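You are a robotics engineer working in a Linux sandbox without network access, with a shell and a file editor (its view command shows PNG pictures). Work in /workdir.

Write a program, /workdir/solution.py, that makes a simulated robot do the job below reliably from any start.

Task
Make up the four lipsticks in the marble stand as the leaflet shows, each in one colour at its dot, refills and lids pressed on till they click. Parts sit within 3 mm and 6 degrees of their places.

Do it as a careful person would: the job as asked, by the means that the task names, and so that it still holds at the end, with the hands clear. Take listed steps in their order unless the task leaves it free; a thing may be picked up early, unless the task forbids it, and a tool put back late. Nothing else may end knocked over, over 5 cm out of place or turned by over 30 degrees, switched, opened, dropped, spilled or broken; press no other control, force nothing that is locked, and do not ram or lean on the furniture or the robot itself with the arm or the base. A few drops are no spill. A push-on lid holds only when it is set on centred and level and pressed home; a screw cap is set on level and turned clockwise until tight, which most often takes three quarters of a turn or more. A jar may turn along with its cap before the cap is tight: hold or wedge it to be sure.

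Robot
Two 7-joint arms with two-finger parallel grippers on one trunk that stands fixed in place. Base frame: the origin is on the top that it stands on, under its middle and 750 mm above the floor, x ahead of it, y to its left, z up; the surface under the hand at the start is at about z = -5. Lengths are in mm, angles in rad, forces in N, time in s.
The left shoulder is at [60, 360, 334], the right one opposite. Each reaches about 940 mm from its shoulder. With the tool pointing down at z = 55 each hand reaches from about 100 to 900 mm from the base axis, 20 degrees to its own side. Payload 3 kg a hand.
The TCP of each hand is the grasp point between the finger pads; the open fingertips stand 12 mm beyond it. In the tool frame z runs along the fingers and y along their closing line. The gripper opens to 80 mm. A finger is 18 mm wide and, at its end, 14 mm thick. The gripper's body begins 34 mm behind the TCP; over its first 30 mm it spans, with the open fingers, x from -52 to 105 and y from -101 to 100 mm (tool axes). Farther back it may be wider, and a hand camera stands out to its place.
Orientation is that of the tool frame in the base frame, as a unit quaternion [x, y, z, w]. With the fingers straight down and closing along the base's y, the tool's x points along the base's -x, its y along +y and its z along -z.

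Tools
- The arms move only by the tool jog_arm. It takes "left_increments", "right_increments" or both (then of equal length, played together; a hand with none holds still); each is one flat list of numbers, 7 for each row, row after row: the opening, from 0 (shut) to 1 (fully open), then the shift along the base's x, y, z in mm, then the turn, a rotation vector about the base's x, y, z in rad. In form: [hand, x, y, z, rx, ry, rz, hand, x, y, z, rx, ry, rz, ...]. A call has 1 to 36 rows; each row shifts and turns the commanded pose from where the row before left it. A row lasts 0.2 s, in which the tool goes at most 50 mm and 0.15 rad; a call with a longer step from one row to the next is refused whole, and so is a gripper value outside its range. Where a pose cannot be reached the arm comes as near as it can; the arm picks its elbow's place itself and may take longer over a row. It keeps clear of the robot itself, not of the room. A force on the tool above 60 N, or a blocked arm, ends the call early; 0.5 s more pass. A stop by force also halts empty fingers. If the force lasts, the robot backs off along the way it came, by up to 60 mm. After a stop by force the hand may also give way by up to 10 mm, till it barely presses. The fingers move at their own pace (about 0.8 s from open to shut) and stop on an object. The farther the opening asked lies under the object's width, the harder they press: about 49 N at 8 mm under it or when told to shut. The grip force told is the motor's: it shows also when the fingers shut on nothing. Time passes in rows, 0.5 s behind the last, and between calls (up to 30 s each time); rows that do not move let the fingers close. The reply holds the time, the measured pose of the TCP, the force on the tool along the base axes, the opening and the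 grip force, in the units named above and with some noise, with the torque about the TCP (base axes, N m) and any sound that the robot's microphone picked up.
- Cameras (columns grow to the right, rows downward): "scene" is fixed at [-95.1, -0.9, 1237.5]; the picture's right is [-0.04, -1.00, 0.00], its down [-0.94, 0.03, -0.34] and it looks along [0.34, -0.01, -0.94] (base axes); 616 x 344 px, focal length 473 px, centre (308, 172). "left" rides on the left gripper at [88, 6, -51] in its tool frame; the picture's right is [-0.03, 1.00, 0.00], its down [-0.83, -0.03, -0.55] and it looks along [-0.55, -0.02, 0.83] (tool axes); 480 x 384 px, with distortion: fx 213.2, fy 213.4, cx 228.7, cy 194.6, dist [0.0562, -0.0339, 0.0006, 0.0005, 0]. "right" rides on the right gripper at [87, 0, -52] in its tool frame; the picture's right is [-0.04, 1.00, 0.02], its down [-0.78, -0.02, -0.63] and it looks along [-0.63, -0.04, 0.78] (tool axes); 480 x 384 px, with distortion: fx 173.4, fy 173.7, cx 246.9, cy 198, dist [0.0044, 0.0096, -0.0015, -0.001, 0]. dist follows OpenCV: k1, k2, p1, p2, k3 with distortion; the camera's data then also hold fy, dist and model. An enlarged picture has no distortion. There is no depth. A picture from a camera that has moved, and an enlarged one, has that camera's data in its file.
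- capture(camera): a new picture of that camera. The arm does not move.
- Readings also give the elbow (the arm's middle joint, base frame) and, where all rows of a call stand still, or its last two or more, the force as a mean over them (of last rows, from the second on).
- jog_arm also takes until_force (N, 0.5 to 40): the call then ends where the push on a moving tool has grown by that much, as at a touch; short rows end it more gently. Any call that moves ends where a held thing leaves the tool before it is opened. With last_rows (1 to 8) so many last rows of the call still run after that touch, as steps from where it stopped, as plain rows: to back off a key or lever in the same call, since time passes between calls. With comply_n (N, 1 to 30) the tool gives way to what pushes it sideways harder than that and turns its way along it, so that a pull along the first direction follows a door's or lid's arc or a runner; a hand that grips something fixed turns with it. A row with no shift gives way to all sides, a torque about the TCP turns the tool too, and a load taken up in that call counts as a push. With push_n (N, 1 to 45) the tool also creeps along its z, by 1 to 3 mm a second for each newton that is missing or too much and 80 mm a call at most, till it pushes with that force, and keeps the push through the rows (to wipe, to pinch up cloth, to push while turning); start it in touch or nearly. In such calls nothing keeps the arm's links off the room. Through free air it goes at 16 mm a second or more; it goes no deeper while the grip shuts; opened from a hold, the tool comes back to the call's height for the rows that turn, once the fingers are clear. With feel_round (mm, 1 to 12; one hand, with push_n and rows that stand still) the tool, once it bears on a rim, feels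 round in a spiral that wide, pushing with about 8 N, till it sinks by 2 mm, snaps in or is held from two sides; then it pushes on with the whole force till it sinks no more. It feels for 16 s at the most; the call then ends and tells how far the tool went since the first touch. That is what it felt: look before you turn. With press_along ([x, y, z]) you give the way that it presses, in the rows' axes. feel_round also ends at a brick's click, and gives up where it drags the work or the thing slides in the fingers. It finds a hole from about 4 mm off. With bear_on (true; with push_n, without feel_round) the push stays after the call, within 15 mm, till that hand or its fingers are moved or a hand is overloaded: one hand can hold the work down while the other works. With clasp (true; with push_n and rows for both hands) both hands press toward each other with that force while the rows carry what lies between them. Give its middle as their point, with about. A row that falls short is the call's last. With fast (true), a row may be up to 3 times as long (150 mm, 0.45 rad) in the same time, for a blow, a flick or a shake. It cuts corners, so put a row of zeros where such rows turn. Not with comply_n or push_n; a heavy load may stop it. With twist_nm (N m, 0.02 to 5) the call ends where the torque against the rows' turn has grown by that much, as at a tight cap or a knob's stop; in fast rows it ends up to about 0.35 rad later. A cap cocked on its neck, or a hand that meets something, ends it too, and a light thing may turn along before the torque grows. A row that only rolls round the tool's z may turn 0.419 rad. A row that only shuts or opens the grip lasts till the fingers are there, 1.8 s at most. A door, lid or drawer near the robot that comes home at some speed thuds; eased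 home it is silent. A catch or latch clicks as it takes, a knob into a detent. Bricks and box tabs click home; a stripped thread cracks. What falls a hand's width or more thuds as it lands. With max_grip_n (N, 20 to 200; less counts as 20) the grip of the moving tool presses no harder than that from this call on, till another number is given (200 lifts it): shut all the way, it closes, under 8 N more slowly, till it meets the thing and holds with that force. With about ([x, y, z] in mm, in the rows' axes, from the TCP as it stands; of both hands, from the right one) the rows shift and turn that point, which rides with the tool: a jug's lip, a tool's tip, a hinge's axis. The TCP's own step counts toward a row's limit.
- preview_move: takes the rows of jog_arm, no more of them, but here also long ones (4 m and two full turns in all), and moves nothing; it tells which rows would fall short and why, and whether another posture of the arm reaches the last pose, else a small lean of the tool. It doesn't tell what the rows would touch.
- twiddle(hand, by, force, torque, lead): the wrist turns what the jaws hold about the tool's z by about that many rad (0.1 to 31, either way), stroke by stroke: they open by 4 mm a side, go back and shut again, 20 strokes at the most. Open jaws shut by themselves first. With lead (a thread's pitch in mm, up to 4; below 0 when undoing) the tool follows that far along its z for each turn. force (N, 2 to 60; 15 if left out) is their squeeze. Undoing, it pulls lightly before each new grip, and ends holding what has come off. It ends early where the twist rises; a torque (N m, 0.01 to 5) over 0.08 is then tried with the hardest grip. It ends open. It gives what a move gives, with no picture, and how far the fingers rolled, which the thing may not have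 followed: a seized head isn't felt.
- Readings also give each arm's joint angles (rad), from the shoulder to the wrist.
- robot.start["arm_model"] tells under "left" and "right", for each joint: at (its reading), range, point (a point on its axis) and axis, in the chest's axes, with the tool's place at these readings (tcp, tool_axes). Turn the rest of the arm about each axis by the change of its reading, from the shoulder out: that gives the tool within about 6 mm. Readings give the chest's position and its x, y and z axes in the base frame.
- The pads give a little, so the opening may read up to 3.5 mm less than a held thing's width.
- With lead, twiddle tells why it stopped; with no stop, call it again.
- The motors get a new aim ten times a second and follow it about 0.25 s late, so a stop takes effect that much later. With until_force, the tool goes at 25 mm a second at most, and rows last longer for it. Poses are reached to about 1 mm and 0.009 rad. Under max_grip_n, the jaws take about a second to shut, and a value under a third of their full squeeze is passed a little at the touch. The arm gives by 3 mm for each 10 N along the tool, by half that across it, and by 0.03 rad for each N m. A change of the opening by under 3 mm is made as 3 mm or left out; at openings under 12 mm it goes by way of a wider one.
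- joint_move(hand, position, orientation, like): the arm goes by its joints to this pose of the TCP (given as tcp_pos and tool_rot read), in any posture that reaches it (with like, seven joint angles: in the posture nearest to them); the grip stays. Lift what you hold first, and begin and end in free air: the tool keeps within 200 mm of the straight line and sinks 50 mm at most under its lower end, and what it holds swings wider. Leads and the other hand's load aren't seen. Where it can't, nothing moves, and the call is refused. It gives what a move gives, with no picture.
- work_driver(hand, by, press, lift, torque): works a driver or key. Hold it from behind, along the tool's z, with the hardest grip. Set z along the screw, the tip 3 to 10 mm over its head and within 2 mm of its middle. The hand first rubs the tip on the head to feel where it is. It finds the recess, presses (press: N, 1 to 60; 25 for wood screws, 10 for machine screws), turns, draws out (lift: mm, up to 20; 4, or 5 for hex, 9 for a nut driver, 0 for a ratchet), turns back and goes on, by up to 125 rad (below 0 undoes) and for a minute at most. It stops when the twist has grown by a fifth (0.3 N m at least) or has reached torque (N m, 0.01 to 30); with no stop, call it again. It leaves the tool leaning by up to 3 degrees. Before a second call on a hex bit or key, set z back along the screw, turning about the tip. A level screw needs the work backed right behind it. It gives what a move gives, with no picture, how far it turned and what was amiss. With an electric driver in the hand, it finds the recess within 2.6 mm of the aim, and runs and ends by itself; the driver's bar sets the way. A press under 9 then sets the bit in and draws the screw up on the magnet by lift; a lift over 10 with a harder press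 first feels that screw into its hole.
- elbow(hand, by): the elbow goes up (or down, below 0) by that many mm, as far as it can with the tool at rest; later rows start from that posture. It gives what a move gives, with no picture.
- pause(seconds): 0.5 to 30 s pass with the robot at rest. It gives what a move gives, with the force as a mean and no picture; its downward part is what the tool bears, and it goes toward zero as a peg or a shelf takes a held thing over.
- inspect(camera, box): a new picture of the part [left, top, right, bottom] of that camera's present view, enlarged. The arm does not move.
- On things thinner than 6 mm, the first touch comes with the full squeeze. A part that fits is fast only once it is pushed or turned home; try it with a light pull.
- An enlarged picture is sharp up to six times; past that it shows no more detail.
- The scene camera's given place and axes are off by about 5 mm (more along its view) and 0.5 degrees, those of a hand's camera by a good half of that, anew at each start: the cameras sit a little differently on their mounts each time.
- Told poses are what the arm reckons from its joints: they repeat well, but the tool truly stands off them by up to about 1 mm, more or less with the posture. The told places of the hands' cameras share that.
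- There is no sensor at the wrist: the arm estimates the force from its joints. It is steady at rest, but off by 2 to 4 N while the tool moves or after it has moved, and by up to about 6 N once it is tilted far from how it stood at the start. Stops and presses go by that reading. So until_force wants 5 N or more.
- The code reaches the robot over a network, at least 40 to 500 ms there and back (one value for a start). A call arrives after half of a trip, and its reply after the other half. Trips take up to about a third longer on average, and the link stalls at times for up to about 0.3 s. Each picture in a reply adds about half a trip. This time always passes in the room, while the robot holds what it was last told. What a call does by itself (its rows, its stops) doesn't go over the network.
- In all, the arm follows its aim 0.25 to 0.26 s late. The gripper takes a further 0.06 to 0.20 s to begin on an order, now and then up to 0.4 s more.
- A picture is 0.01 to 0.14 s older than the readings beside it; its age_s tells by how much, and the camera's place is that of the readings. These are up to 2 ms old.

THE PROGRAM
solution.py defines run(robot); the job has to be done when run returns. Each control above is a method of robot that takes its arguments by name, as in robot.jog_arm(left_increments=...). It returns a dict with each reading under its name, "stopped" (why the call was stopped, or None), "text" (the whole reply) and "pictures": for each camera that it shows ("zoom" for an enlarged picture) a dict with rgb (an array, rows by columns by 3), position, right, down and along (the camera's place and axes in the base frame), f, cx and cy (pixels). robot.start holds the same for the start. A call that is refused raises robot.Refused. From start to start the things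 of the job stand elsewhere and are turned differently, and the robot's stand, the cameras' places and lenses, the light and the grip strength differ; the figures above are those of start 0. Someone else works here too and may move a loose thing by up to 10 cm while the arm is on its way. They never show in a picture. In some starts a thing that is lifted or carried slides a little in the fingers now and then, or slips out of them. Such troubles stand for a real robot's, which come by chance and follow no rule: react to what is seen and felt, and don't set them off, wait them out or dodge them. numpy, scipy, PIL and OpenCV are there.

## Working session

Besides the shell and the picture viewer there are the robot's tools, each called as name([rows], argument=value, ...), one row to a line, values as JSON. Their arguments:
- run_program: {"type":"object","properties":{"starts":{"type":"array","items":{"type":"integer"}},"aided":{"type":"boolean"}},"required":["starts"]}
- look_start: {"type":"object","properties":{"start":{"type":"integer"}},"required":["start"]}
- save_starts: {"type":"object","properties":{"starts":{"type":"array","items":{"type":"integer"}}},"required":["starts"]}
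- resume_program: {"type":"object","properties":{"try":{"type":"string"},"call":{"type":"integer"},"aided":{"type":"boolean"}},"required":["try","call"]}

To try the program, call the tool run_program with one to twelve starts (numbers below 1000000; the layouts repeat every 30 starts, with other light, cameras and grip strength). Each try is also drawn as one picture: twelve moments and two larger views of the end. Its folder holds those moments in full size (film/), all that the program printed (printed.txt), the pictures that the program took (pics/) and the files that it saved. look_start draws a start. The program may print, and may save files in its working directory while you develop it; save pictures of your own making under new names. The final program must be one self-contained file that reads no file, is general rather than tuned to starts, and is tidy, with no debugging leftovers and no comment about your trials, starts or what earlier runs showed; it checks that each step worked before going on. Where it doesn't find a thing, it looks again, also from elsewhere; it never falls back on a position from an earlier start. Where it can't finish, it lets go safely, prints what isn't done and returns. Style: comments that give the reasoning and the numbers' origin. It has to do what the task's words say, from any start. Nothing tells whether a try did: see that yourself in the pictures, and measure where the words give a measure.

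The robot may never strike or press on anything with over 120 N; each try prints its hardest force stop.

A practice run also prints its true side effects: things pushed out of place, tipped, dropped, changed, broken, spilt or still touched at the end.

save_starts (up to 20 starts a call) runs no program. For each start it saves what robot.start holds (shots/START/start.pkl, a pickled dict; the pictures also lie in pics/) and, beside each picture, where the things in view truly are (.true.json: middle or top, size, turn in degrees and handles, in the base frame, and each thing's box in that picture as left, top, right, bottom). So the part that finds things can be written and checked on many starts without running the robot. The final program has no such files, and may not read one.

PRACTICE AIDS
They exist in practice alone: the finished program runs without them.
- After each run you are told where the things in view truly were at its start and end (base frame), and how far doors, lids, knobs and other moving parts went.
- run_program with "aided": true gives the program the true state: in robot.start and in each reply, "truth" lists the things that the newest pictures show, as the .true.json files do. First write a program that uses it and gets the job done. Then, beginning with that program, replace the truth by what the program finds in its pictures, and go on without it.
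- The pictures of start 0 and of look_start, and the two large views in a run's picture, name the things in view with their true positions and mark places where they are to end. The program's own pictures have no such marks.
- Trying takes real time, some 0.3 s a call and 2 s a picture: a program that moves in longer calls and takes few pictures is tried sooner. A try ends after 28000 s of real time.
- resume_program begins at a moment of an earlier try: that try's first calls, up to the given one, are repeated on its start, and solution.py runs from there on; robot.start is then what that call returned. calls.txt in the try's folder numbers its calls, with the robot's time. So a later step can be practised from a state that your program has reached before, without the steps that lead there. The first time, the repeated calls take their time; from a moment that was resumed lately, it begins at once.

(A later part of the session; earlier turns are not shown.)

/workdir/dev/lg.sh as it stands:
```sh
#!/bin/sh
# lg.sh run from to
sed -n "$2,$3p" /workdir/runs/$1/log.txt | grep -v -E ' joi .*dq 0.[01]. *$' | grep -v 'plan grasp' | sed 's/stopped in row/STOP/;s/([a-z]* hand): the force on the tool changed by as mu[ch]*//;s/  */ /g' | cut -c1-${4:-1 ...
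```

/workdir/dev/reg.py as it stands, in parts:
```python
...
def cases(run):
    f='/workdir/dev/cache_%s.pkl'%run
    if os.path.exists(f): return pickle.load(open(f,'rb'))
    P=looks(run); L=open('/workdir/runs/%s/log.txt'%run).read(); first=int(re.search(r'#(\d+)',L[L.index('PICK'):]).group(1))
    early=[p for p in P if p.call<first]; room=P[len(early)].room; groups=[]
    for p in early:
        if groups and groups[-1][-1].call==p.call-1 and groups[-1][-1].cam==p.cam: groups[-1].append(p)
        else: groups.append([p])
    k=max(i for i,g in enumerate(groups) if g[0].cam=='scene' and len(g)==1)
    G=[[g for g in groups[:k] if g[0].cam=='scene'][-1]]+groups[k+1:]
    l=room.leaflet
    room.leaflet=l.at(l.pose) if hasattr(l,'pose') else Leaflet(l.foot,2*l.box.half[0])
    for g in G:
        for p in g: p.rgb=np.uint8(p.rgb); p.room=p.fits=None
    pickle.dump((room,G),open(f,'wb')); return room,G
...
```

View /workdir/dev/a.png

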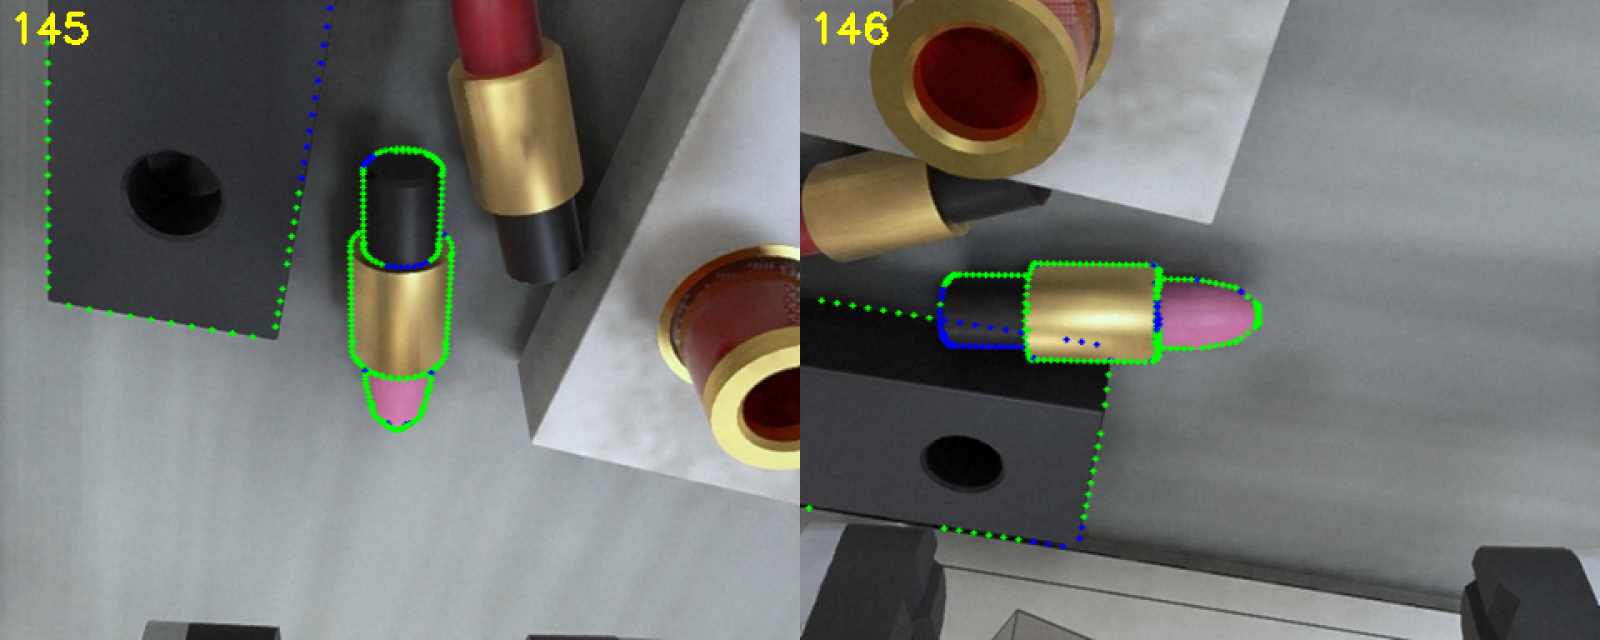

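```bash
cd /workdir; for r in runs/04[4-9]_* runs/050_*; do grep -H -B5 "DROPPED drag" $r/log.txt 2>/dev/null | grep -E "DROPPED|jog" | sed 's/runs\///;s/\/log.txt//;s/stopped in row/STOP/;s/([a-z]* hand): the force on the tool//;s/  */ /g' | cut -c1-130 | awk 'NR%6!=1 && NR%6!=5'; done; cat dev/drag.py
```

```text
050_start12- #435 684s jog l [418. -25.3 22.5] F [0.3 1.3 1.9] o 3.4 
050_start12- #436 686s jog l [420.3 -26.4 22.3] F [1.7 2.2 9.9] o 3.4 
050_start12- #437 688s jog l [417.1 -35.2 22.2] F [1.5 1.3 0.4] o 3.4 STOP 6 changed by as much
050_start12:DROPPED drag [418.6 -25.1 1.4] [417.1 -35.2 1.4] [417.0, -35.0, 2.0]
050_start12- #540 842s jog r [ 414.1 -133.7 22.3] F [ 0.3 -0.5 4.3] o 3.8 
050_start12- #541 844s jog r [ 416. -133.5 22. ] F [ 1.4 -1. 10.2] o 3.8 
050_start12- #542 846s jog r [ 406.2 -123.4 22.2] F [-0.8 -1.5 5. ] o 3.8 STOP 8 changed by as muc
050_start12:DROPPED drag [ 414.1 -133.7 1.4] [ 406.2 -123.4 1.4] [409.0, -122.0, 2.0]
050_start12- #702 1096s jog r [ 447.5 -120.5 22. ] F [-1.2 1.1 3.5] o 3.0 
050_start12- #703 1097s jog r [ 447.7 -120.5 22. ] F [-2.1 -1.8 12.2] o 3.0 
050_start12- #704 1100s jog r [ 446.4 -152.4 22.1] F [0.2 0.1 1.8] o 3.0 STOP 11 changed by as mu
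050_start12:DROPPED drag [ 450.5 -121.2 1.4] [ 449.4 -152.5 1.4] [451.0, -148.0, 2.0]
050_start12- #796 1245s jog l [479.7 40.7 22.2] F [0.4 1.7 1.2] o 3.8 
050_start12- #797 1246s jog l [480.8 40.2 22.4] F [-0.2 2.2 9.1] o 3.8 
050_start12- #798 1249s jog l [479.3 52.9 22.5] F [ 0.8 0.8 -0.8] o 3.8 STOP 8 changed by as much
050_start12:DROPPED drag [479.6 41.4 1.4] [479.3 52.9 1.4] [482.0, 52.0, 2.0]
050_start6- #401 686s jog r [412. 55. 24.1] F [-0.7 -0.8 0.6] o 2.2 
050_start6- #402 687s jog r [413.7 55.6 23.7] F [ 0.4 -0.6 8.7] o 2.2 
050_start6- #403 690s jog r [417.1 29.1 23.8] F [-1.9 5.6 8. ] o 2.2 
050_start6:DROPPED drag [411.9 54.5 3.6] [417.1 29.1 3.6] [419.0, 31.0, 3.0]
050_start6- #515 877s jog r [265.2 289.7 24. ] F [-1.1 -1. 2. ] o 2.6 
050_start6- #516 879s jog r [265. 290.8 23.9] F [-2. -1.6 7.4] o 2.6 
050_start6- #517 882s jog r [293.5 295.7 23.6] F [-6.4 -3.4 8. ] o 2.9 
050_start6:DROPPED drag [264.5 289.8 3.6] [293.5 295.7 3.6] [289.0, 296.0, 4.0]
050_start6- #749 1314s jog r [399.3 170. 23.8] F [ 0.5 -0.3 1.9] o 2.6 
050_start6- #750 1315s jog r [400. 170.3 23.7] F [ 1.9 -0.9 8.6] o 2.6 
050_start6- #751 1317s jog r [395.5 182.1 23.8] F [ 0.5 2.3 -0.4] o 2.4 STOP 6 changed by as muc
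050_start6:DROPPED drag [401.4 171.2 3.6] [398.3 183.1 3.6] [401.0, 181.0, 3.0]
050_start7- #354 599s jog l [ 384.1 -144.9 22.2] F [0.8 1.3 2.9] o 3.4 
050_start7- #355 600s jog l [ 385.1 -145.6 22.2] F [1.1 2.2 7.5] o 3.4 
050_start7- #356 603s jog l [ 378.2 -162.2 22.1] F [ 0.7 -1.8 0.6] o 3.6 STOP 8 changed by as much
050_start7:DROPPED drag [ 383.9 -144.5 0.9] [ 378.2 -162.2 0.9] [380.0, -158.0, 1.0]
050_start7- #486 824s jog r [285.8 34.9 21.6] F [-0.2 -1.5 -2.4] o 3.7 
050_start7- #487 825s jog r [285.7 35.2 21.5] F [-4.1 -6. 12.7] o 3.7 
050_start7- #488 826s jog r [288.1 36.4 21.3] F [-3.2 -3.8 5.4] o 3.7 STOP 3 changed by as muc
050_start7:DROPPED drag [286.3 35.7 0.9] [288.1 36.4 0.9] [290.0, 38.0, 1.0]
050_start7- #594 1016s jog l [ 397.3 -288.2 22.3] F [ 1.3 -0.3 2.2] o 3.6 
050_start7- #595 1017s jog l [ 399.1 -288.1 22. ] F [0.5 2.8 9.1] o 3.6 
050_start7- #596 1018s jog l [ 394.7 -298.6 22. ] F [ 0.2 0.8 -0.4] o 3.6 STOP 6 changed by as much
050_start7:DROPPED drag [ 397.8 -288.7 0.9] [ 394.7 -298.6 0.8] [396.0, -298.0, 1.0]
050_start7- #660 1124s jog r [389.3 -25.1 21.6] F [-0.6 -1.1 -2.3] o 2.2 
050_start7- #661 1125s jog r [389.7 -25. 21.1] F [-1.5 -3.9 7.7] o 2.4 
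050_start7- #662 1127s jog r [389.4 -7.7 21.5] F [ 0.1 -0.9 1.6] o 2.2 STOP 8 passed its limit 
050_start7:DROPPED drag [389.1 -24.6 0.9] [389.4 -7.7 0.9] [396.0, -24.0, 2.0]

# ---- test harness: drags lying parts from above (never part of the final program)
def _w3(self):
    self.find_all()
    def true(part):
        t=[x for x in self.link.call('capture',camera=arm.hand)['truth'] if x['name'][9:]==part.kind]
        x=min(t,key=lambda x:np.linalg.norm(np.array(x['centre'])-part.middle)); return np.array(x['centre']),x['yaw']
    keys=[k for k,p in self.room.loose.items() if abs(p.axis[2])<.3 and k[0]=='refill']+[k for k,p in self.room.loose.items() if abs(p.axis[2])<.3 and k[0]=='lid'][:2]
    for key in keys:
      for yaw,wy,opening,lean in ((90,0,0,0),(0,180,0,0),(45,0,0,0),(90,180,0,12),(0,90,10,0),(90,20,0,0),(0,180,0,24)):
       try:
        if key not in self.room.loose: break
        def plan(part):
            way=turn(UP*np.radians(wy))@part.axis
            axes=turn(UP*np.radians(yaw))@frame(-UP,part.axis)
            opts=[]
            for flip in (0,np.pi):
                ax=turn(UP*flip)@axes@turn([0,np.radians(lean),0])
                pts=finger_points(3)@ax.T; low=pts[pts[:,2]<pts[:,2].min()+0.3].mean(axis=0)
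                start=Pose(part.middle+part.radius*UP-low,ax)
                if min(s.distance(part.surface()+30*way).min() for s in self.mover.fixtures()+self.room.parts([key]))<2: return None
                opts+=[Option(a,[backed(start,HOVER),start,start.shifted(30*way)],1.0-is_before(a,start),plays=(max(opening,3)/2,)) for a in self.arms]
            return self.mover.choose(opts,[key])
        o=self.approach(key,plan); arm=o.arm; part=self.room.loose[key]; _,start,end=o.poses
        b,tb=true(part)
        arm.line(start.shifted(8*UP),12.0)
        arm.feel_to(start.shifted(-5*UP),1.2); arm.line(arm.pose.shifted(-3.5*UP),1.5,rest=2); f=arm.force.copy(); z=arm.pose.p[2]-start.p[2]
        arm.line(arm.aim.shifted(end.p-start.p),3.0); f2=arm.force.copy(); z2=arm.pose.p[2]-start.p[2]
        arm.line(backed(arm.pose,HOVER),10.0)
        self.room.loose[key]=part=part.at(part.pose.shifted(end.p-start.p))
        a,ta=true(part)
        _log('DROPPED',part,(yaw,wy,opening,lean),'asked',end.p-start.p,'got',a-b,'turn',ta-tb,'z %.1f %.1f'%(z,z2),f,f2)
        self.eyes.look_closely(arm,key)
       except Setback as e: self.recover(e)
Job.work=_w3
```

```bash
cd /workdir; for r in $(grep -l "def _w3" runs/04*/solution.py | xargs -n1 dirname); do echo $r; grep -c "DROPPED" $r/log.txt; grep -c "passed its limit" $r/log.txt; grep DROPPED $r/log.txt | sed 's/  */ /g' | cut -c9-150 | head -14; done
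```

```text
runs/044_start0
0
0
runs/044_start12
0
0
runs/045_start0
20
0
orange refill (0, 180, 0, 0) asked [29.9 -2.3 0.1] got [1. 1. 0.] turn 90.0 z 0.4 -0.1 [0.7 1.5 1. ] [1.2 0.9 0. ]
orange refill (45, 0, 0, 0) asked [-29.9 2.2 0.1] got [-5. 0. 0.] turn 0.0 z 0.3 0.2 [-0.1 1.7 0.6] [ 0.3 1.6 -1.8]
orange refill (0, 90, 10, 0) asked [ -2.2 -29.9 0.1] got [ -1. -18. 0.] turn -180.0 z -1.6 0.2 [0. 1.6 1.6] [-1.7 2.9 5.2]
orange refill (0, 180, 0, 24) asked [29.9 -2.1 0. ] got [6. 1. 0.] turn 0.0 z 0.2 -0.7 [ 1.2 1.8 -0.3] [ 1.1 1.6 -1. ]
pink refill (0, 180, 0, 0) asked [ 2.2 29.9 0.1] got [1. 3. 0.] turn -90.0 z 0.2 -0.2 [-0.1 0.6 0. ] [0.7 0.8 0.6]
pink refill (90, 180, 0, 12) asked [ 2.5 29.9 0. ] got [0. 1. 0.] turn 0.0 z 0.1 0.0 [0.2 1. 1. ] [ 0.5 -0.7 -0.4]
pink refill (0, 90, 10, 0) asked [29.9 -2.3 0.1] got [20. -2. 0.] turn -1.0 z -1.6 0.3 [0.8 0.7 1.4] [ 0.2 -0.6 4.7]
pink refill (90, 20, 0, 0) asked [ 7.9 -28.9 0. ] got [ 0. -3. 0.] turn 1.0 z -0.0 0.5 [0.5 1. 0.6] [-0.3 1.2 -0.2]
pink refill (0, 180, 0, 24) asked [ 2.4 29.9 -0.1] got [0. 5. 0.] turn -2.0 z 0.1 -0.1 [-1. 1.6 0.6] [ 0.6 1.3 -0.5]
red lid (0, 180, 0, 0) asked [23.5 18.7 0. ] got [15. 6. 0.] turn -91.0 z -0.3 -0.2 [-1.3 0.9 1.1] [-0.1 1.6 -0.5]
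red lid (45, 0, 0, 0) asked [-23.8 -18.3 0. ] got [-11. -8. 0.] turn 0.0 z -0.1 0.3 [-1. 0.6 -0.6] [1.4 1.9 2.3]
red lid (90, 180, 0, 12) asked [23.7 18.4 -0.1] got [4. 2. 0.] turn 0.0 z -0.1 0.6 [0.2 1.6 2.9] [-2.3 -0.2 2.7]
red lid (90, 20, 0, 0) asked [-16.1 -25.3 -0. ] got [-7. -7. 0.] turn 0.0 z 0.1 0.1 [-1.8 0.9 1.1] [-2. 1.4 1.7]
orange lid (90, 0, 0, 0) asked [-2.4 29.9 -0. ] got [2. 1. 0.] turn 89.0 z 0.5 0.3 [-1. 0.4 1.1] [-1.1 0.6 2.1]
runs/045_start12
25
0
purple refill (90, 180, 0, 12) asked [ -3.7 -29.8 -0. ] got [2. 0. 0.] turn 90.0 z 0.2 0.3 [0.4 0.6 0. ] [ 0.4 0.9 -1.3]
purple refill (90, 20, 0, 0) asked [-6.9 29.2 -0. ] got [-1. 1. 0.] turn 0.0 z 0.3 0.5 [-0.4 0.6 0.6] [ 0. 0.8 -0.5]
orange refill (0, 180, 0, 0) asked [-5. 29.6 -0. ] got [2. 1. 0.] turn -90.0 z 0.2 0.2 [0.2 0.5 1.5] [-0.3 0.4 -0.5]
orange refill (45, 0, 0, 0) asked [ 5.1 -29.6 -0.1] got [0. 0. 0.] turn -1.0 z 0.4 0.8 [ 0.5 1. -0.2] [-0.3 1.6 0.2]
orange refill (90, 180, 0, 12) asked [-4.4 29.7 0.2] got [-1. 1. 0.] turn 0.0 z 0.3 0.4 [ 0.9 1.4 -0.8] [ 0.3 0.3 -0.4]
orange refill (90, 20, 0, 0) asked [ 14.2 -26.4 0.1] got [2. 1. 0.] turn -1.0 z 0.3 0.2 [ 0.1 1.1 -0.2] [ 0.5 0.6 -1.8]
orange refill (0, 180, 0, 24) asked [-4.3 29.7 -0.1] got [-2. -1. 0.] turn -1.0 z 0.2 -0.3 [0.8 0.8 2.2] [1.4 0.3 0.6]
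red refill (90, 0, 0, 0) asked [ 9.6 28.4 0.2] got [1. 0. 0.] turn 89.0 z 0.4 0.3 [1.4 0.8 0.8] [0. 0.7 0.3]
red refill (0, 180, 0, 0) asked [ -9.7 -28.4 -0.1] got [0. 0. 0.] turn 0.0 z 0.1 0.1 [-0.4 0.3 2.1] [1.1 1.9 0.9]
red refill (45, 0, 0, 0) asked [ 9.7 28.4 -0.2] got [1. 2. 0.] turn -2.0 z 0.3 -0.2 [-0.2 -0.1 1.9] [ 0.1 -1.2 -0.1]
red refill (90, 180, 0, 12) asked [-10.9 -27.9 0.1] got [-2. -2. 0.] turn 0.0 z -0.1 0.2 [ 1.5 -0.9 2.5] [1.6 1.5 0.9]
red refill (0, 180, 0, 24) asked [-10.6 -28.1 -0.1] got [1. 0. 0.] turn 0.0 z 0.0 -0.2 [ 0.3 -0.2 1.4] [0.9 1.3 0.6]
pink refill (90, 0, 0, 0) asked [12.7 27.2 0.1] got [0. 0. 0.] turn 0.0 z 0.5 0.2 [ 0.4 1.2 -0.5] [-0.7 1.5 -1.4]
pink refill (90, 20, 0, 0) asked [ 2.5 29.9 0. ] got [1. 3. 0.] turn 0.0 z 0.3 0.3 [-1.3 0.2 0.3] [-0.1 0. -0.4]
runs/046_start0
20
0
orange refill (0, 180, 0, 0) asked [29.9 -2.3 0.1] got [29. -1. 0.] turn 90.0 z 0.1 -0.0 [-2.2 2.7 9.6] [-4.5 1.3 7.8]
orange refill (0, 90, 10, 0) asked [ -2.2 -29.9 0. ] got [ -1. -18. 0.] turn -180.0 z -1.8 0.2 [-1.8 3.8 9.1] [-2.1 1.2 9.1]
pink refill (0, 180, 0, 0) asked [ 2.1 29.9 0.1] got [ 0. 29. 0.] turn 90.0 z -0.1 -0.1 [ 0.7 -1.6 4.5] [-0.1 -3.7 5.7]
pink refill (45, 0, 0, 0) asked [ -2.2 -29.9 0. ] got [ -2. -25. 0.] turn 0.0 z -0.2 0.0 [-1. -2.5 5.6] [0.7 5.3 5.5]
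pink refill (90, 180, 0, 12) asked [ 2.2 29.9 -0. ] got [-6. 27. 0.] turn 0.0 z -0.1 -4.0 [ 0.1 -1.4 7.6] [ 1.4 -1. -0.3]
pink refill (0, 90, 10, 0) asked [29.9 -2.1 0.1] got [13. -1. 0.] turn -180.0 z -1.3 -0.0 [-2.3 -4.3 8.6] [ 1.5 -0.5 7.9]
pink refill (90, 20, 0, 0) asked [ 8.1 -28.9 -0. ] got [ 4. -23. 0.] turn 0.0 z 0.0 -0.2 [-0.7 -2.1 7.4] [1.3 5.3 6.4]
pink refill (0, 180, 0, 24) asked [ 2.2 29.9 -0.1] got [ 0. 27. 0.] turn 0.0 z -0.2 -0.2 [-1.3 3.6 11.5] [-1.6 -4. 7.8]
red lid (90, 0, 0, 0) asked [-23.5 -18.7 -0. ] got [-24. -16. 0.] turn -90.0 z -0.1 -0.3 [-1.3 0.2 9.7] [4.2 3.6 5.6]
red lid (0, 180, 0, 0) asked [23.5 18.7 -0.1] got [22. 17. 0.] turn 0.0 z -0.7 -0.8 [-1.7 0. 9.3] [-6.3 -3.4 10.4]
red lid (45, 0, 0, 0) asked [-23.4 -18.8 -0. ] got [-22. -18. 0.] turn 0.0 z -0.3 -0.4 [-0.8 -0.8 9. ] [4.8 5.3 8.7]
red lid (90, 180, 0, 12) asked [23.3 18.9 -0.1] got [23. 17. 0.] turn 0.0 z -0.5 -0.4 [-1.2 0.4 11. ] [-5.7 -3.5 11.1]
red lid (90, 20, 0, 0) asked [-15.5 -25.7 -0.1] got [-15. -23. 0.] turn 0.0 z -0.4 0.1 [-2.2 1.4 9.8] [ 3.4 5.6 10.9]
orange lid (90, 0, 0, 0) asked [-2.5 29.9 -0.1] got [-5. 27. 0.] turn 90.0 z 0.3 -0.2 [-1. 2.7 5.8] [-0.7 -1.5 2.4]
```

```bash
cd /workdir; cat runs/050_start6/printed.txt; dev/lg.sh 050_start6 1030 1260 140 | grep -v -E "^ (fit|plan view)" | head -150
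```

```text
Setback: the pink case has slipped out of the right hand.
Setback: the pink case has slipped out of the right hand.
Setback: the purple case has slipped out of the right hand.
Setback: the purple case has slipped out of the left hand.
Setback: the purple case has slipped out of the right hand.
Setback: the orange refill has slipped out of the right hand.
Setback: the orange refill has slipped out of the left hand.
Setback: the red refill has slipped out of the right hand.
Setback: the orange refill did not click.
Setback: the orange refill has slipped out of the left hand.
Setback: the orange refill did not go in.
Setback: the orange refill did not go in.
Setback: the orange refill did not go in.
Setback: the orange refill did not go in.
Setback: the orange refill did not go in.
Setback: the orange refill did not go in.
Setback: there is no room for a hand at the red refill.
Setback: there is no room for a hand at the red refill.
Setback: there is no room for a hand at the red refill.
Setback: there is no room for a hand at the red refill.
Setback: there is no room for a hand at the red refill.
Setback: there is no room for a hand at the red refill.
Not in place: red refill, orange refill, red lid, orange lid.
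 #725 1270s jog l [322.9 104.2 53.5] F [-8.7 0.2 51.3] o 15.4 
 #726 1272s jog l [323. 104. 53.4] F [-7.2 0.2 53.1] o 15.4 
 #727 1273s jog l [322.1 107.8 54.5] F [ 0.2 -2. 6.3] o 15.4 
 #728 1276s jog l [322. 108.5 116.8] F [-0.7 -1.3 0.6] o 15.4 
RECOVER the orange refill did not click
PUT_DOWN left
 plan free_place left -> left cost 1.3 w 15.4 o 27.4 z [-0. 0. -1.] x [-1. -0. 0.] 0.3s
 #729 1280s joi l [ 321. -152.3 149.4] F [-0.8 0.5 0.4] o 0.0 dq 0.38 stopped (left hand): the held thing left the tool; the commanded pose 
 #730 1282s jog l [ 321.2 -151.8 149.5] F [-0.9 0.2 0.8] o 0.0 
 #731 1284s jog l [ 321.2 -151.8 149.5] F [-0.8 0.4 0.8] o 40.0 
RECOVER the orange refill has slipped out of the left hand
 survey
 note_parts 
 purple lid [ 408 -189 6] [-0.9 0.4 0. ]; orange lid [ 379 -100 6] [ 1. -0.3 0. ]; red lid [123 196 6] [-0.5 0.9 0. ]; pink lid [216 48 6] [
 plan nudge purple refill -> right cost 7.6 w 0.0 o 3.0 z [ 0. 0. -1.] x [-0.9 -0.4 0. ] 0.3s
NUDGE ('refill', 3)
 plan nudge purple refill -> right cost 7.6 w 0.0 o 3.0 z [ 0. 0. -1.] x [-0.9 -0.4 0. ] 0.3s
 look_closely right ('refill', 3)
 note_parts 
 purple refill [402 171 4] [ 0.4 -0.9 0. ]
 plan nudge purple refill -> right cost 6.5 w 0.0 o 3.0 z [ 0. 0. -1.] x [-0.9 -0.3 0. ] 0.3s
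 #747 1310s jog r [398.5 170.5 83.7] F [-0.5 0. -0.3] o 2.4 
 #748 1311s jog r [398.4 170.2 66. ] F [-0.1 1. -0.2] o 2.4 
 #749 1314s jog r [399.3 170. 23.8] F [ 0.5 -0.3 1.9] o 2.6 
 #750 1315s jog r [400. 170.3 23.7] F [ 1.9 -0.9 8.6] o 2.6 
 #751 1317s jog r [395.5 182.1 23.8] F [ 0.5 2.3 -0.4] o 2.4 STOP 6 
 #752 1320s jog r [396.5 181.4 87.3] F [ 1.2 1. -0.1] o 2.4 
DROPPED drag [401.4 171.2 3.6] [398.3 183.1 3.6] [401.0, 181.0, 3.0]
PICK ('refill', 3)
 #755 1323s jog r [396.7 181.5 87.3] F [1. 0.9 0. ] o 68.0 
 look_closely right ('refill', 3)
 note_parts 
 purple refill [401 181 4] [ 0.3 -0.9 0. ]
 #758 1328s jog r [399.4 180.7 51. ] F [ 0.1 -0.4 0.5] o 68.0 
 #759 1330s jog r [399.1 181.1 8.8] F [0.6 0.3 0.1] o 68.0 
 #760 1333s jog r [399.2 181.1 8.4] F [1.1 0.3 0.8] o 52.6 
 #761 1334s jog r [399.2 181.1 8.4] F [1. 0.3 0.7] o 52.6 
 #762 1336s jog r [399.4 181.3 28.8] F [0.4 1.2 0. ] o 52.6 
 #763 1337s jog r [399.1 181.4 83.8] F [0.2 0.1 0.2] o 52.6 
HAND_OVER right
 plan handover right -> none 0.1s
PUT_DOWN right
 plan free_place right -> right cost 0.6 w 52.6 o 64.6 z [ 0. -0. -1.] x [-1. -0. -0.] 0.1s
 #765 1340s jog r [298.6 300.2 28.9] F [0.5 1.1 0.4] o 52.6 
 #766 1344s jog r [298.5 300. 8.6] F [0.7 1.2 1.7] o 52.6 STOP 10 
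 #767 1345s jog r [298.5 300. 8.5] F [1.1 1.6 0.9] o 64.6 
 #768 1347s jog r [297.7 299.3 82.7] F [ 0.4 1.7 -0.3] o 64.6 
PICK ('refill', 3)
 #769 1348s jog r [298.3 300.5 83.8] F [0.3 1.6 0.2] o 26.7 
 look_closely right ('refill', 3)
 note_parts 
 purple refill [300 300 4] [ 0.1 -1. 0. ]
 #773 1359s jog r [298.2 323.1 50.3] F [ 0.1 -0.2 -0.7] o 26.7 
 #774 1362s jog r [298.9 322.9 9. ] F [0.5 1.4 1. ] o 26.7 
 #775 1363s jog r [299. 322.9 9.2] F [0.8 1.4 1.3] o 11.4 
 #776 1364s jog r [298.9 322.9 9.2] F [0.8 1.4 1.4] o 11.4 
 #777 1366s jog r [298.5 322.8 29.5] F [ 0.3 -0.7 -1.5] o 11.4 
 #778 1368s jog r [299. 322.6 83.4] F [-0.3 1.2 0. ] o 11.4 
HAND_OVER right
 plan handover right -> ok 1.3s
 #779 1370s jog l [400.2 323.8 619.6] F [-0.4 -0.2 -0.4] o 30.1 
 #785 1381s jog l [399.8 108.4 164.1] F [-1.4 -2.2 -2.9] o 30.1 
 #786 1384s jog l [382.5 74.3 147.1] F [-2. -1.7 -3.7] o 30.1 
 #787 1385s jog l [382.6 74.4 147.1] F [-1.9 -1.8 -3.4] o 15.2 
 #788 1386s jog l [382.6 74.4 147.1] F [-2. -2. -3.4] o 15.2 
 #789 1388s jog r [368.5 49.3 140.1] F [1.6 0.1 0.4] o 25.3 
 #790 1389s jog r [359.8 33.4 176.3] F [0.9 0.6 0.3] o 25.3 
INSERT left
 see_seat left
 #798 1404s jog l [355.5 38.2 78.8] F [-0.1 -1. 1.5] o 15.2 
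 #799 1405s jog l [355.5 38.2 72.1] F [-1.1 -0.4 2.3] o 15.2 
 #800 1408s jog l [355.8 37.8 55. ] F [-0.7 -0.3 1.2] o 15.2 STOP 9 
PRESS left
 #801 1410s jog l [356. 37.8 54.8] F [-1.3 0.7 6. ] o 15.2 
 #802 1411s jog l [356. 37.7 54.7] F [-3.1 1.7 11.1] o 15.2 
 #803 1413s jog l [355.9 37.7 54.6] F [-2.5 2.3 16. ] o 15.2 
 #804 1415s jog l [356. 37.6 54.5] F [-3.6 3.6 21.4] o 15.2 
 #805 1416s jog l [356.5 37.2 54.3] F [-4.7 4.1 26.1] o 15.2 
 #806 1418s jog l [356.9 37.1 54.2] F [-5.9 3.5 29. ] o 15.2 
 #807 1420s jog l [356.9 37.1 54.1] F [-4.8 6.1 34.1] o 15.2 
 #808 1421s jog l [357.1 37. 53.4] F [-6.2 5.4 37.8] o 15.2 heard: snap
 #809 1422s jog l [355.7 37.7 54. ] F [-0.4 -1.6 0.4] o 15.2 
 #810 1424s jog l [355.9 37.8 52.9] F [-0.1 -1.2 1.9] o 26.2 
COME_OFF left ('refill', 3)
 #811 1425s jog l [355.6 38. 60.8] F [-0.2 -0.1 -0.9] o 26.2 
 #813 1428s jog l [355.2 38.6 113.6] F [-1.6 -0.9 0.2] o 26.2 
 check_home left ('refill', 3)
PICK ('refill', 1)
 look_closely left ('refill', 1)
 note_parts 
 orange refill [ 290 -153 4] [-0.9 -0.4 0. ]
 #817 1436s jog l [ 312.2 -144.4 50.1] F [-1.4 -0.5 0.9] o 26.2 
 #818 1439s jog l [ 311.7 -145.1 8.8] F [-0.1 -0.9 1.7] o 26.2 
 #819 1440s jog l [ 311.5 -145.1 8.7] F [ 0. -0.9 1.7] o 11.2 
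 #820 1442s jog l [ 311.5 -145.1 8.7] F [-0.2 -0.9 1.9] o 11.2 
 #821 1443s jog l [ 311.5 -144.5 28.6] F [-0.7 0. -1.1] o 11.2 
 #822 1445s jog l [ 312. -144.9 83.9] F [-0.2 -0.7 -0.2] o 11.2 
HAND_OVER left
 plan handover left -> ok 1.0s
 #823 1447s jog r [ 399.9 -323.9 619.9] F [0.7 1.2 0.6] o 30.2 
 #829 1456s jog r [ 400.2 -106.9 165.9] F [1.3 0.6 4. ] o 30.2 
 #830 1459s jog r [382.2 -74.5 148.2] F [ 2.5 -1.2 3.7] o 30.2 
 #831 1460s jog r [382.8 -73.9 148.3] F [ 2.6 -1.8 3.9] o 15.4 
 #832 1462s jog r [382.8 -73.9 148.3] F [1.2 0.1 3.9] o 15.4 
 #833 1463s jog l [369. -49.3 140.2] F [-2. -1. 1.1] o 25.3 
 #834 1465s jog l [360.5 -34.2 175.7] F [-2.2 -0.1 -1.3] o 25.3 
INSERT right
 see_seat right
 #845 1484s jog r [329.9 133. 106.2] F [ 0. -2.6 55.2] o 15.4 
 #846 1485s jog r [330.2 132.9 103.6] F [ 1.3 0.7 -1.1] o 15.4 STOP 3 (right hand): the force on the tool passed its limit 
 #847 1488s jog r [329.6 132.5 92. ] F [0.5 0.8 0.9] o 15.4 STOP 9 
 #848 1489s jog r [330. 133.4 116.8] F [ 1.4 0.4 -1.1] o 15.4 
RECOVER the orange refill did not go in
INSERT right
 see_seat right
 #851 1493s jog r [328.7 132.6 105.3] F [-3.5 0.4 52. ] o 15.4 
 #852 1494s jog r [328.8 132. 102.9] F [ 0.6 1.6 -1.2] o 15.4 STOP 3 (right hand): the force on the tool passed its limit 
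 #853 1497s jog r [327.9 131.9 91.9] F [0.6 0.9 2.8] o 15.4 STOP 9 
 #854 1499s jog r [327.7 132.2 117. ] F [0.1 0.8 0.9] o 15.4 
RECOVER the orange refill did not go in
PUT_DOWN right
 plan free_place right -> right cost 0.8 w 15.4 o 27.4 z [-0. -0. -1.] x [-1. 0. 0.] 0.0s
 #856 1504s jog r [300.8 280.1 47.7] F [0.4 0.9 1.2] o 15.4 
 #857 1507s jog r [300.5 279.6 27.4] F [ 0.6 -0.3 1.1] o 15.4 STOP 10 
 #858 1508s jog r [300.5 279.5 27.3] F [0.8 0. 0.4] o 27.4 
 #859 1510s jog r [300.5 278.9 102. ] F [ 0.2 -0.1 0.1] o 27.4 
PICK ('refill', 1)
 #860 1511s jog r [300.6 279.2 102.3] F [ 0.1 -0.1 0.4] o 30.2 
 look_closely right ('refill', 1)
 note_parts 
 orange refill [299 280 22] [0. 0. 1.]
 #863 1514s jog r [299.5 279.5 70.2] F [ 0.6 -0.7 -0.2] o 30.2 
 #864 1517s jog r [299.6 279.8 27.6] F [0.8 1.2 2. ] o 30.2 
 #865 1518s jog r [299.6 279.7 27.5] F [0.7 0.9 1.8] o 15.4 
 #866 1520s jog r [299.6 279.7 27.5] F [0.7 0.9 1.8] o 15.4 
 #867 1521s jog r [299.5 279.2 47.2] F [ 0.3 -0.5 -0.2] o 15.4 
 #868 1523s jog r [299.4 280.1 102.4] F [-0.3 0.6 -0.7] o 15.4 
INSERT right
```

```bash
cd /workdir; grep -n "red refill has slipped" runs/050_start6/log.txt; dev/lg.sh 050_start6 880 1030 330 | grep -v -E "^ (plan view)" | awk '/^ *#/ {print substr($0,1,110); next} {print}' | head -120
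```

```text
837:RECOVER the red refill has slipped out of the right hand
 note_parts 
 orange refill [383 159 4] [-0.7 0.7 0. ]; purple refill [401 171 4] [ 0.3 -0.9 0. ]
 look_round (580, -330)
 note_parts 
 
 look_round (260, 420)
 note_parts 
 
 look_round (580, 400)
 note_parts 
 
 look_round (80, 150)
 note_parts 
 red lid [125 196 6] [-0.5 0.9 0. ]
 look_round (80, -150)
 note_parts 
 
 survey
 note_parts 
 purple lid [ 408 -189 6] [-0.9 0.4 0. ]; orange lid [ 379 -100 6] [ 1. -0.3 0. ]; red lid [123 196 6] [-0.5 0.9 0. ]; pink lid [216 48 6] [-0.4 0.9 0. ]; purple refill [402 172 4] [ 0.4 -0.9 0. ]; orange refill [383 159 4] [-0.7 0.7 0. ]
 look_round (170, -120)
 note_parts 
 
 look_round (400, 0)
 #665 1149s joi l [337.6 -17. 205.6] F [-1.2 -1.9 -0.4] o 25.9 dq 0.22 
 note_parts 
 orange lid [379 -98 6] [ 1. -0.3 0. ]; purple refill [401 171 4] [ 0.4 -0.9 0. ]; orange refill [382 160 4] [-0.7 0.7 0. ]; red refill [333 164 4] [ 0.4 -0.9 0. ]
PICK ('refill', 1)
 #667 1160s jog r [ 399.9 -323.5 619.7] F [ 0.9 0.7 -1. ] o 62.1 
 look_closely right ('refill', 1)
 fit pic167 Rack sup 0.50 d [1.3 0.7 0. ] rot [ 0. 0. -0.]
 note_parts 
 purple refill [402 171 4] [ 0.4 -0.9 0. ]; orange refill [383 160 4] [-0.7 0.7 0. ]
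 fit pic167 orange refill sup 0.88 d [-0.1 0. 0. ] rot [ 0.1 0.1 -0.1]
 #674 1174s jog r [380.3 158.4 50.6] F [-1. -0.4 -0.4] o 62.1 
 #675 1177s jog r [380.5 157.8 8.2] F [0.2 0.6 0.9] o 62.1 
 #676 1179s jog r [380.5 157.9 8.3] F [0.2 0.8 0.9] o 52.6 
 #677 1180s jog r [380.5 157.9 8.3] F [0.2 0.6 1. ] o 52.6 
 #678 1182s jog r [380.8 157.8 28.5] F [ 0.4 -0.5 -0.4] o 52.6 
 #679 1184s jog r [380.4 158.1 83.3] F [ 1.8 1. -0.6] o 52.6 
HAND_OVER right
 plan handover right -> none 0.1s
PUT_DOWN right
 plan free_place right -> right cost 0.6 w 52.6 o 64.6 z [ 0. 0. -1.] x [-1. 0. -0.] 0.1s
 #681 1187s jog r [317. 280.4 29.5] F [1.1 0.5 0.5] o 52.6 
 #682 1190s jog r [317.3 280.6 7.8] F [-0.6 -1.5 5.3] o 52.6 
 #683 1192s jog r [317.3 280.5 7.8] F [ 0.7 0.7 -0.9] o 64.6 
 #684 1194s jog r [317.1 280.2 84.1] F [ 0.7 0.8 -0.4] o 64.6 
PICK ('refill', 1)
 #685 1195s jog r [317.1 280.4 84. ] F [ 0.7 0.7 -0.2] o 26.6 
 look_closely right ('refill', 1)
 note_parts 
 orange refill [320 280 4] [-0. 1. 0.]
 fit pic168 orange refill sup 0.99 d [0.1 0.1 0. ] rot [ 0.2 0. -0.2]
 #688 1201s jog r [320.5 257.9 50.8] F [ 1.1 0.5 -1.5] o 26.6 
 #689 1204s jog r [320.6 257.7 8.7] F [0.6 0.1 1.8] o 26.6 
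 #690 1205s jog r [320.6 257.7 8.4] F [ 0.9 -0.1 1.8] o 11.4 
 #691 1206s jog r [320.6 257.6 8.4] F [ 0.9 -0.2 1.7] o 11.4 
 #692 1208s jog r [319.8 257.5 28.2] F [ 1.2 0.7 -0.7] o 11.2 
 #693 1210s jog r [320.8 257.1 83.2] F [-0.1 1.4 -0.9] o 11.2 
HAND_OVER right
 plan handover right -> ok 1.1s
 #694 1212s jog l [399.8 323.9 619.5] F [-1.3 0. 1.1] o 30.1 
 fit pic169 orange refill sup 0.91 d [ 0. 0. -0.2] rot [-0. 0.1 0. ]
 #700 1221s jog l [400.2 108. 165.8] F [-1.7 -1.8 -2.9] o 30.1 
 #701 1224s jog l [382.3 74.5 147.8] F [-2. -1.1 -3.3] o 30.1 
 #702 1225s jog l [382.2 74.7 147.6] F [-2.1 -0.1 -3.2] o 15.0 
 #703 1226s jog l [382.2 74.6 147.6] F [-2.2 0. -3.1] o 15.0 
 #704 1228s jog r [368.8 50.2 139.5] F [1.6 0.9 1.8] o 25.3 
 #705 1229s jog r [359.9 35.5 175.4] F [0.1 1.1 1.5] o 25.3 
INSERT left
 see_seat left
 fit pic170 orange refill sup 0.91 d [0.2 0.1 1.3] rot [ 0. -0.2 0. ]
 fit pic170 Stand sup 0.71 d [-0.2 -0.1 0. ] rot [0. 0. 0.]
 fit pic170 orange case sup 0.51 d [ 0.4 -0.2 0. ] rot [0. 0. 0.]
 #712 1241s jog l [325.2 112.3 80.4] F [ 0.1 -0.1 2.1] o 15.4 
 #713 1243s jog l [324.9 112.6 73.8] F [-1.4 -1.6 3.4] o 15.4 
 #714 1244s jog l [325.2 111.2 70. ] F [-1.4 -1.1 3.1] o 15.4 STOP 4 
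 #715 1254s jog l [321.2 108.1 55. ] F [-0.2 0.1 3.3] o 15.4 STOP 5 (left hand): it sank and bears again, or i
PRESS left
 #716 1255s jog l [321.6 107.5 54.9] F [-1.2 -0.3 7. ] o 15.4 
 #717 1257s jog l [321.6 107.4 54.7] F [-1.8 -1.5 12.5] o 15.4 
 #718 1258s jog l [321.7 106.6 54.5] F [-4.1 -1.7 17.8] o 15.4 
 #719 1260s jog l [322. 106. 54.5] F [-4.2 -0.5 21.5] o 15.4 
 #720 1262s jog l [322.1 105.7 54.4] F [-5.2 -1. 29.3] o 15.4 
 #721 1264s jog l [322. 105.3 54.1] F [-6.5 0. 34.5] o 15.4 
 #722 1265s jog l [322.2 104.9 54. ] F [-7.1 0.4 37.8] o 15.4 
 #723 1267s jog l [322.2 104.6 54.2] F [-5.7 0.7 42.6] o 15.4 
 #724 1268s jog l [322.6 104.5 54.1] F [-7.9 -0.5 48.4] o 15.4 
 #725 1270s jog l [322.9 104.2 53.5] F [-8.7 0.2 51.3] o 15.4 
```

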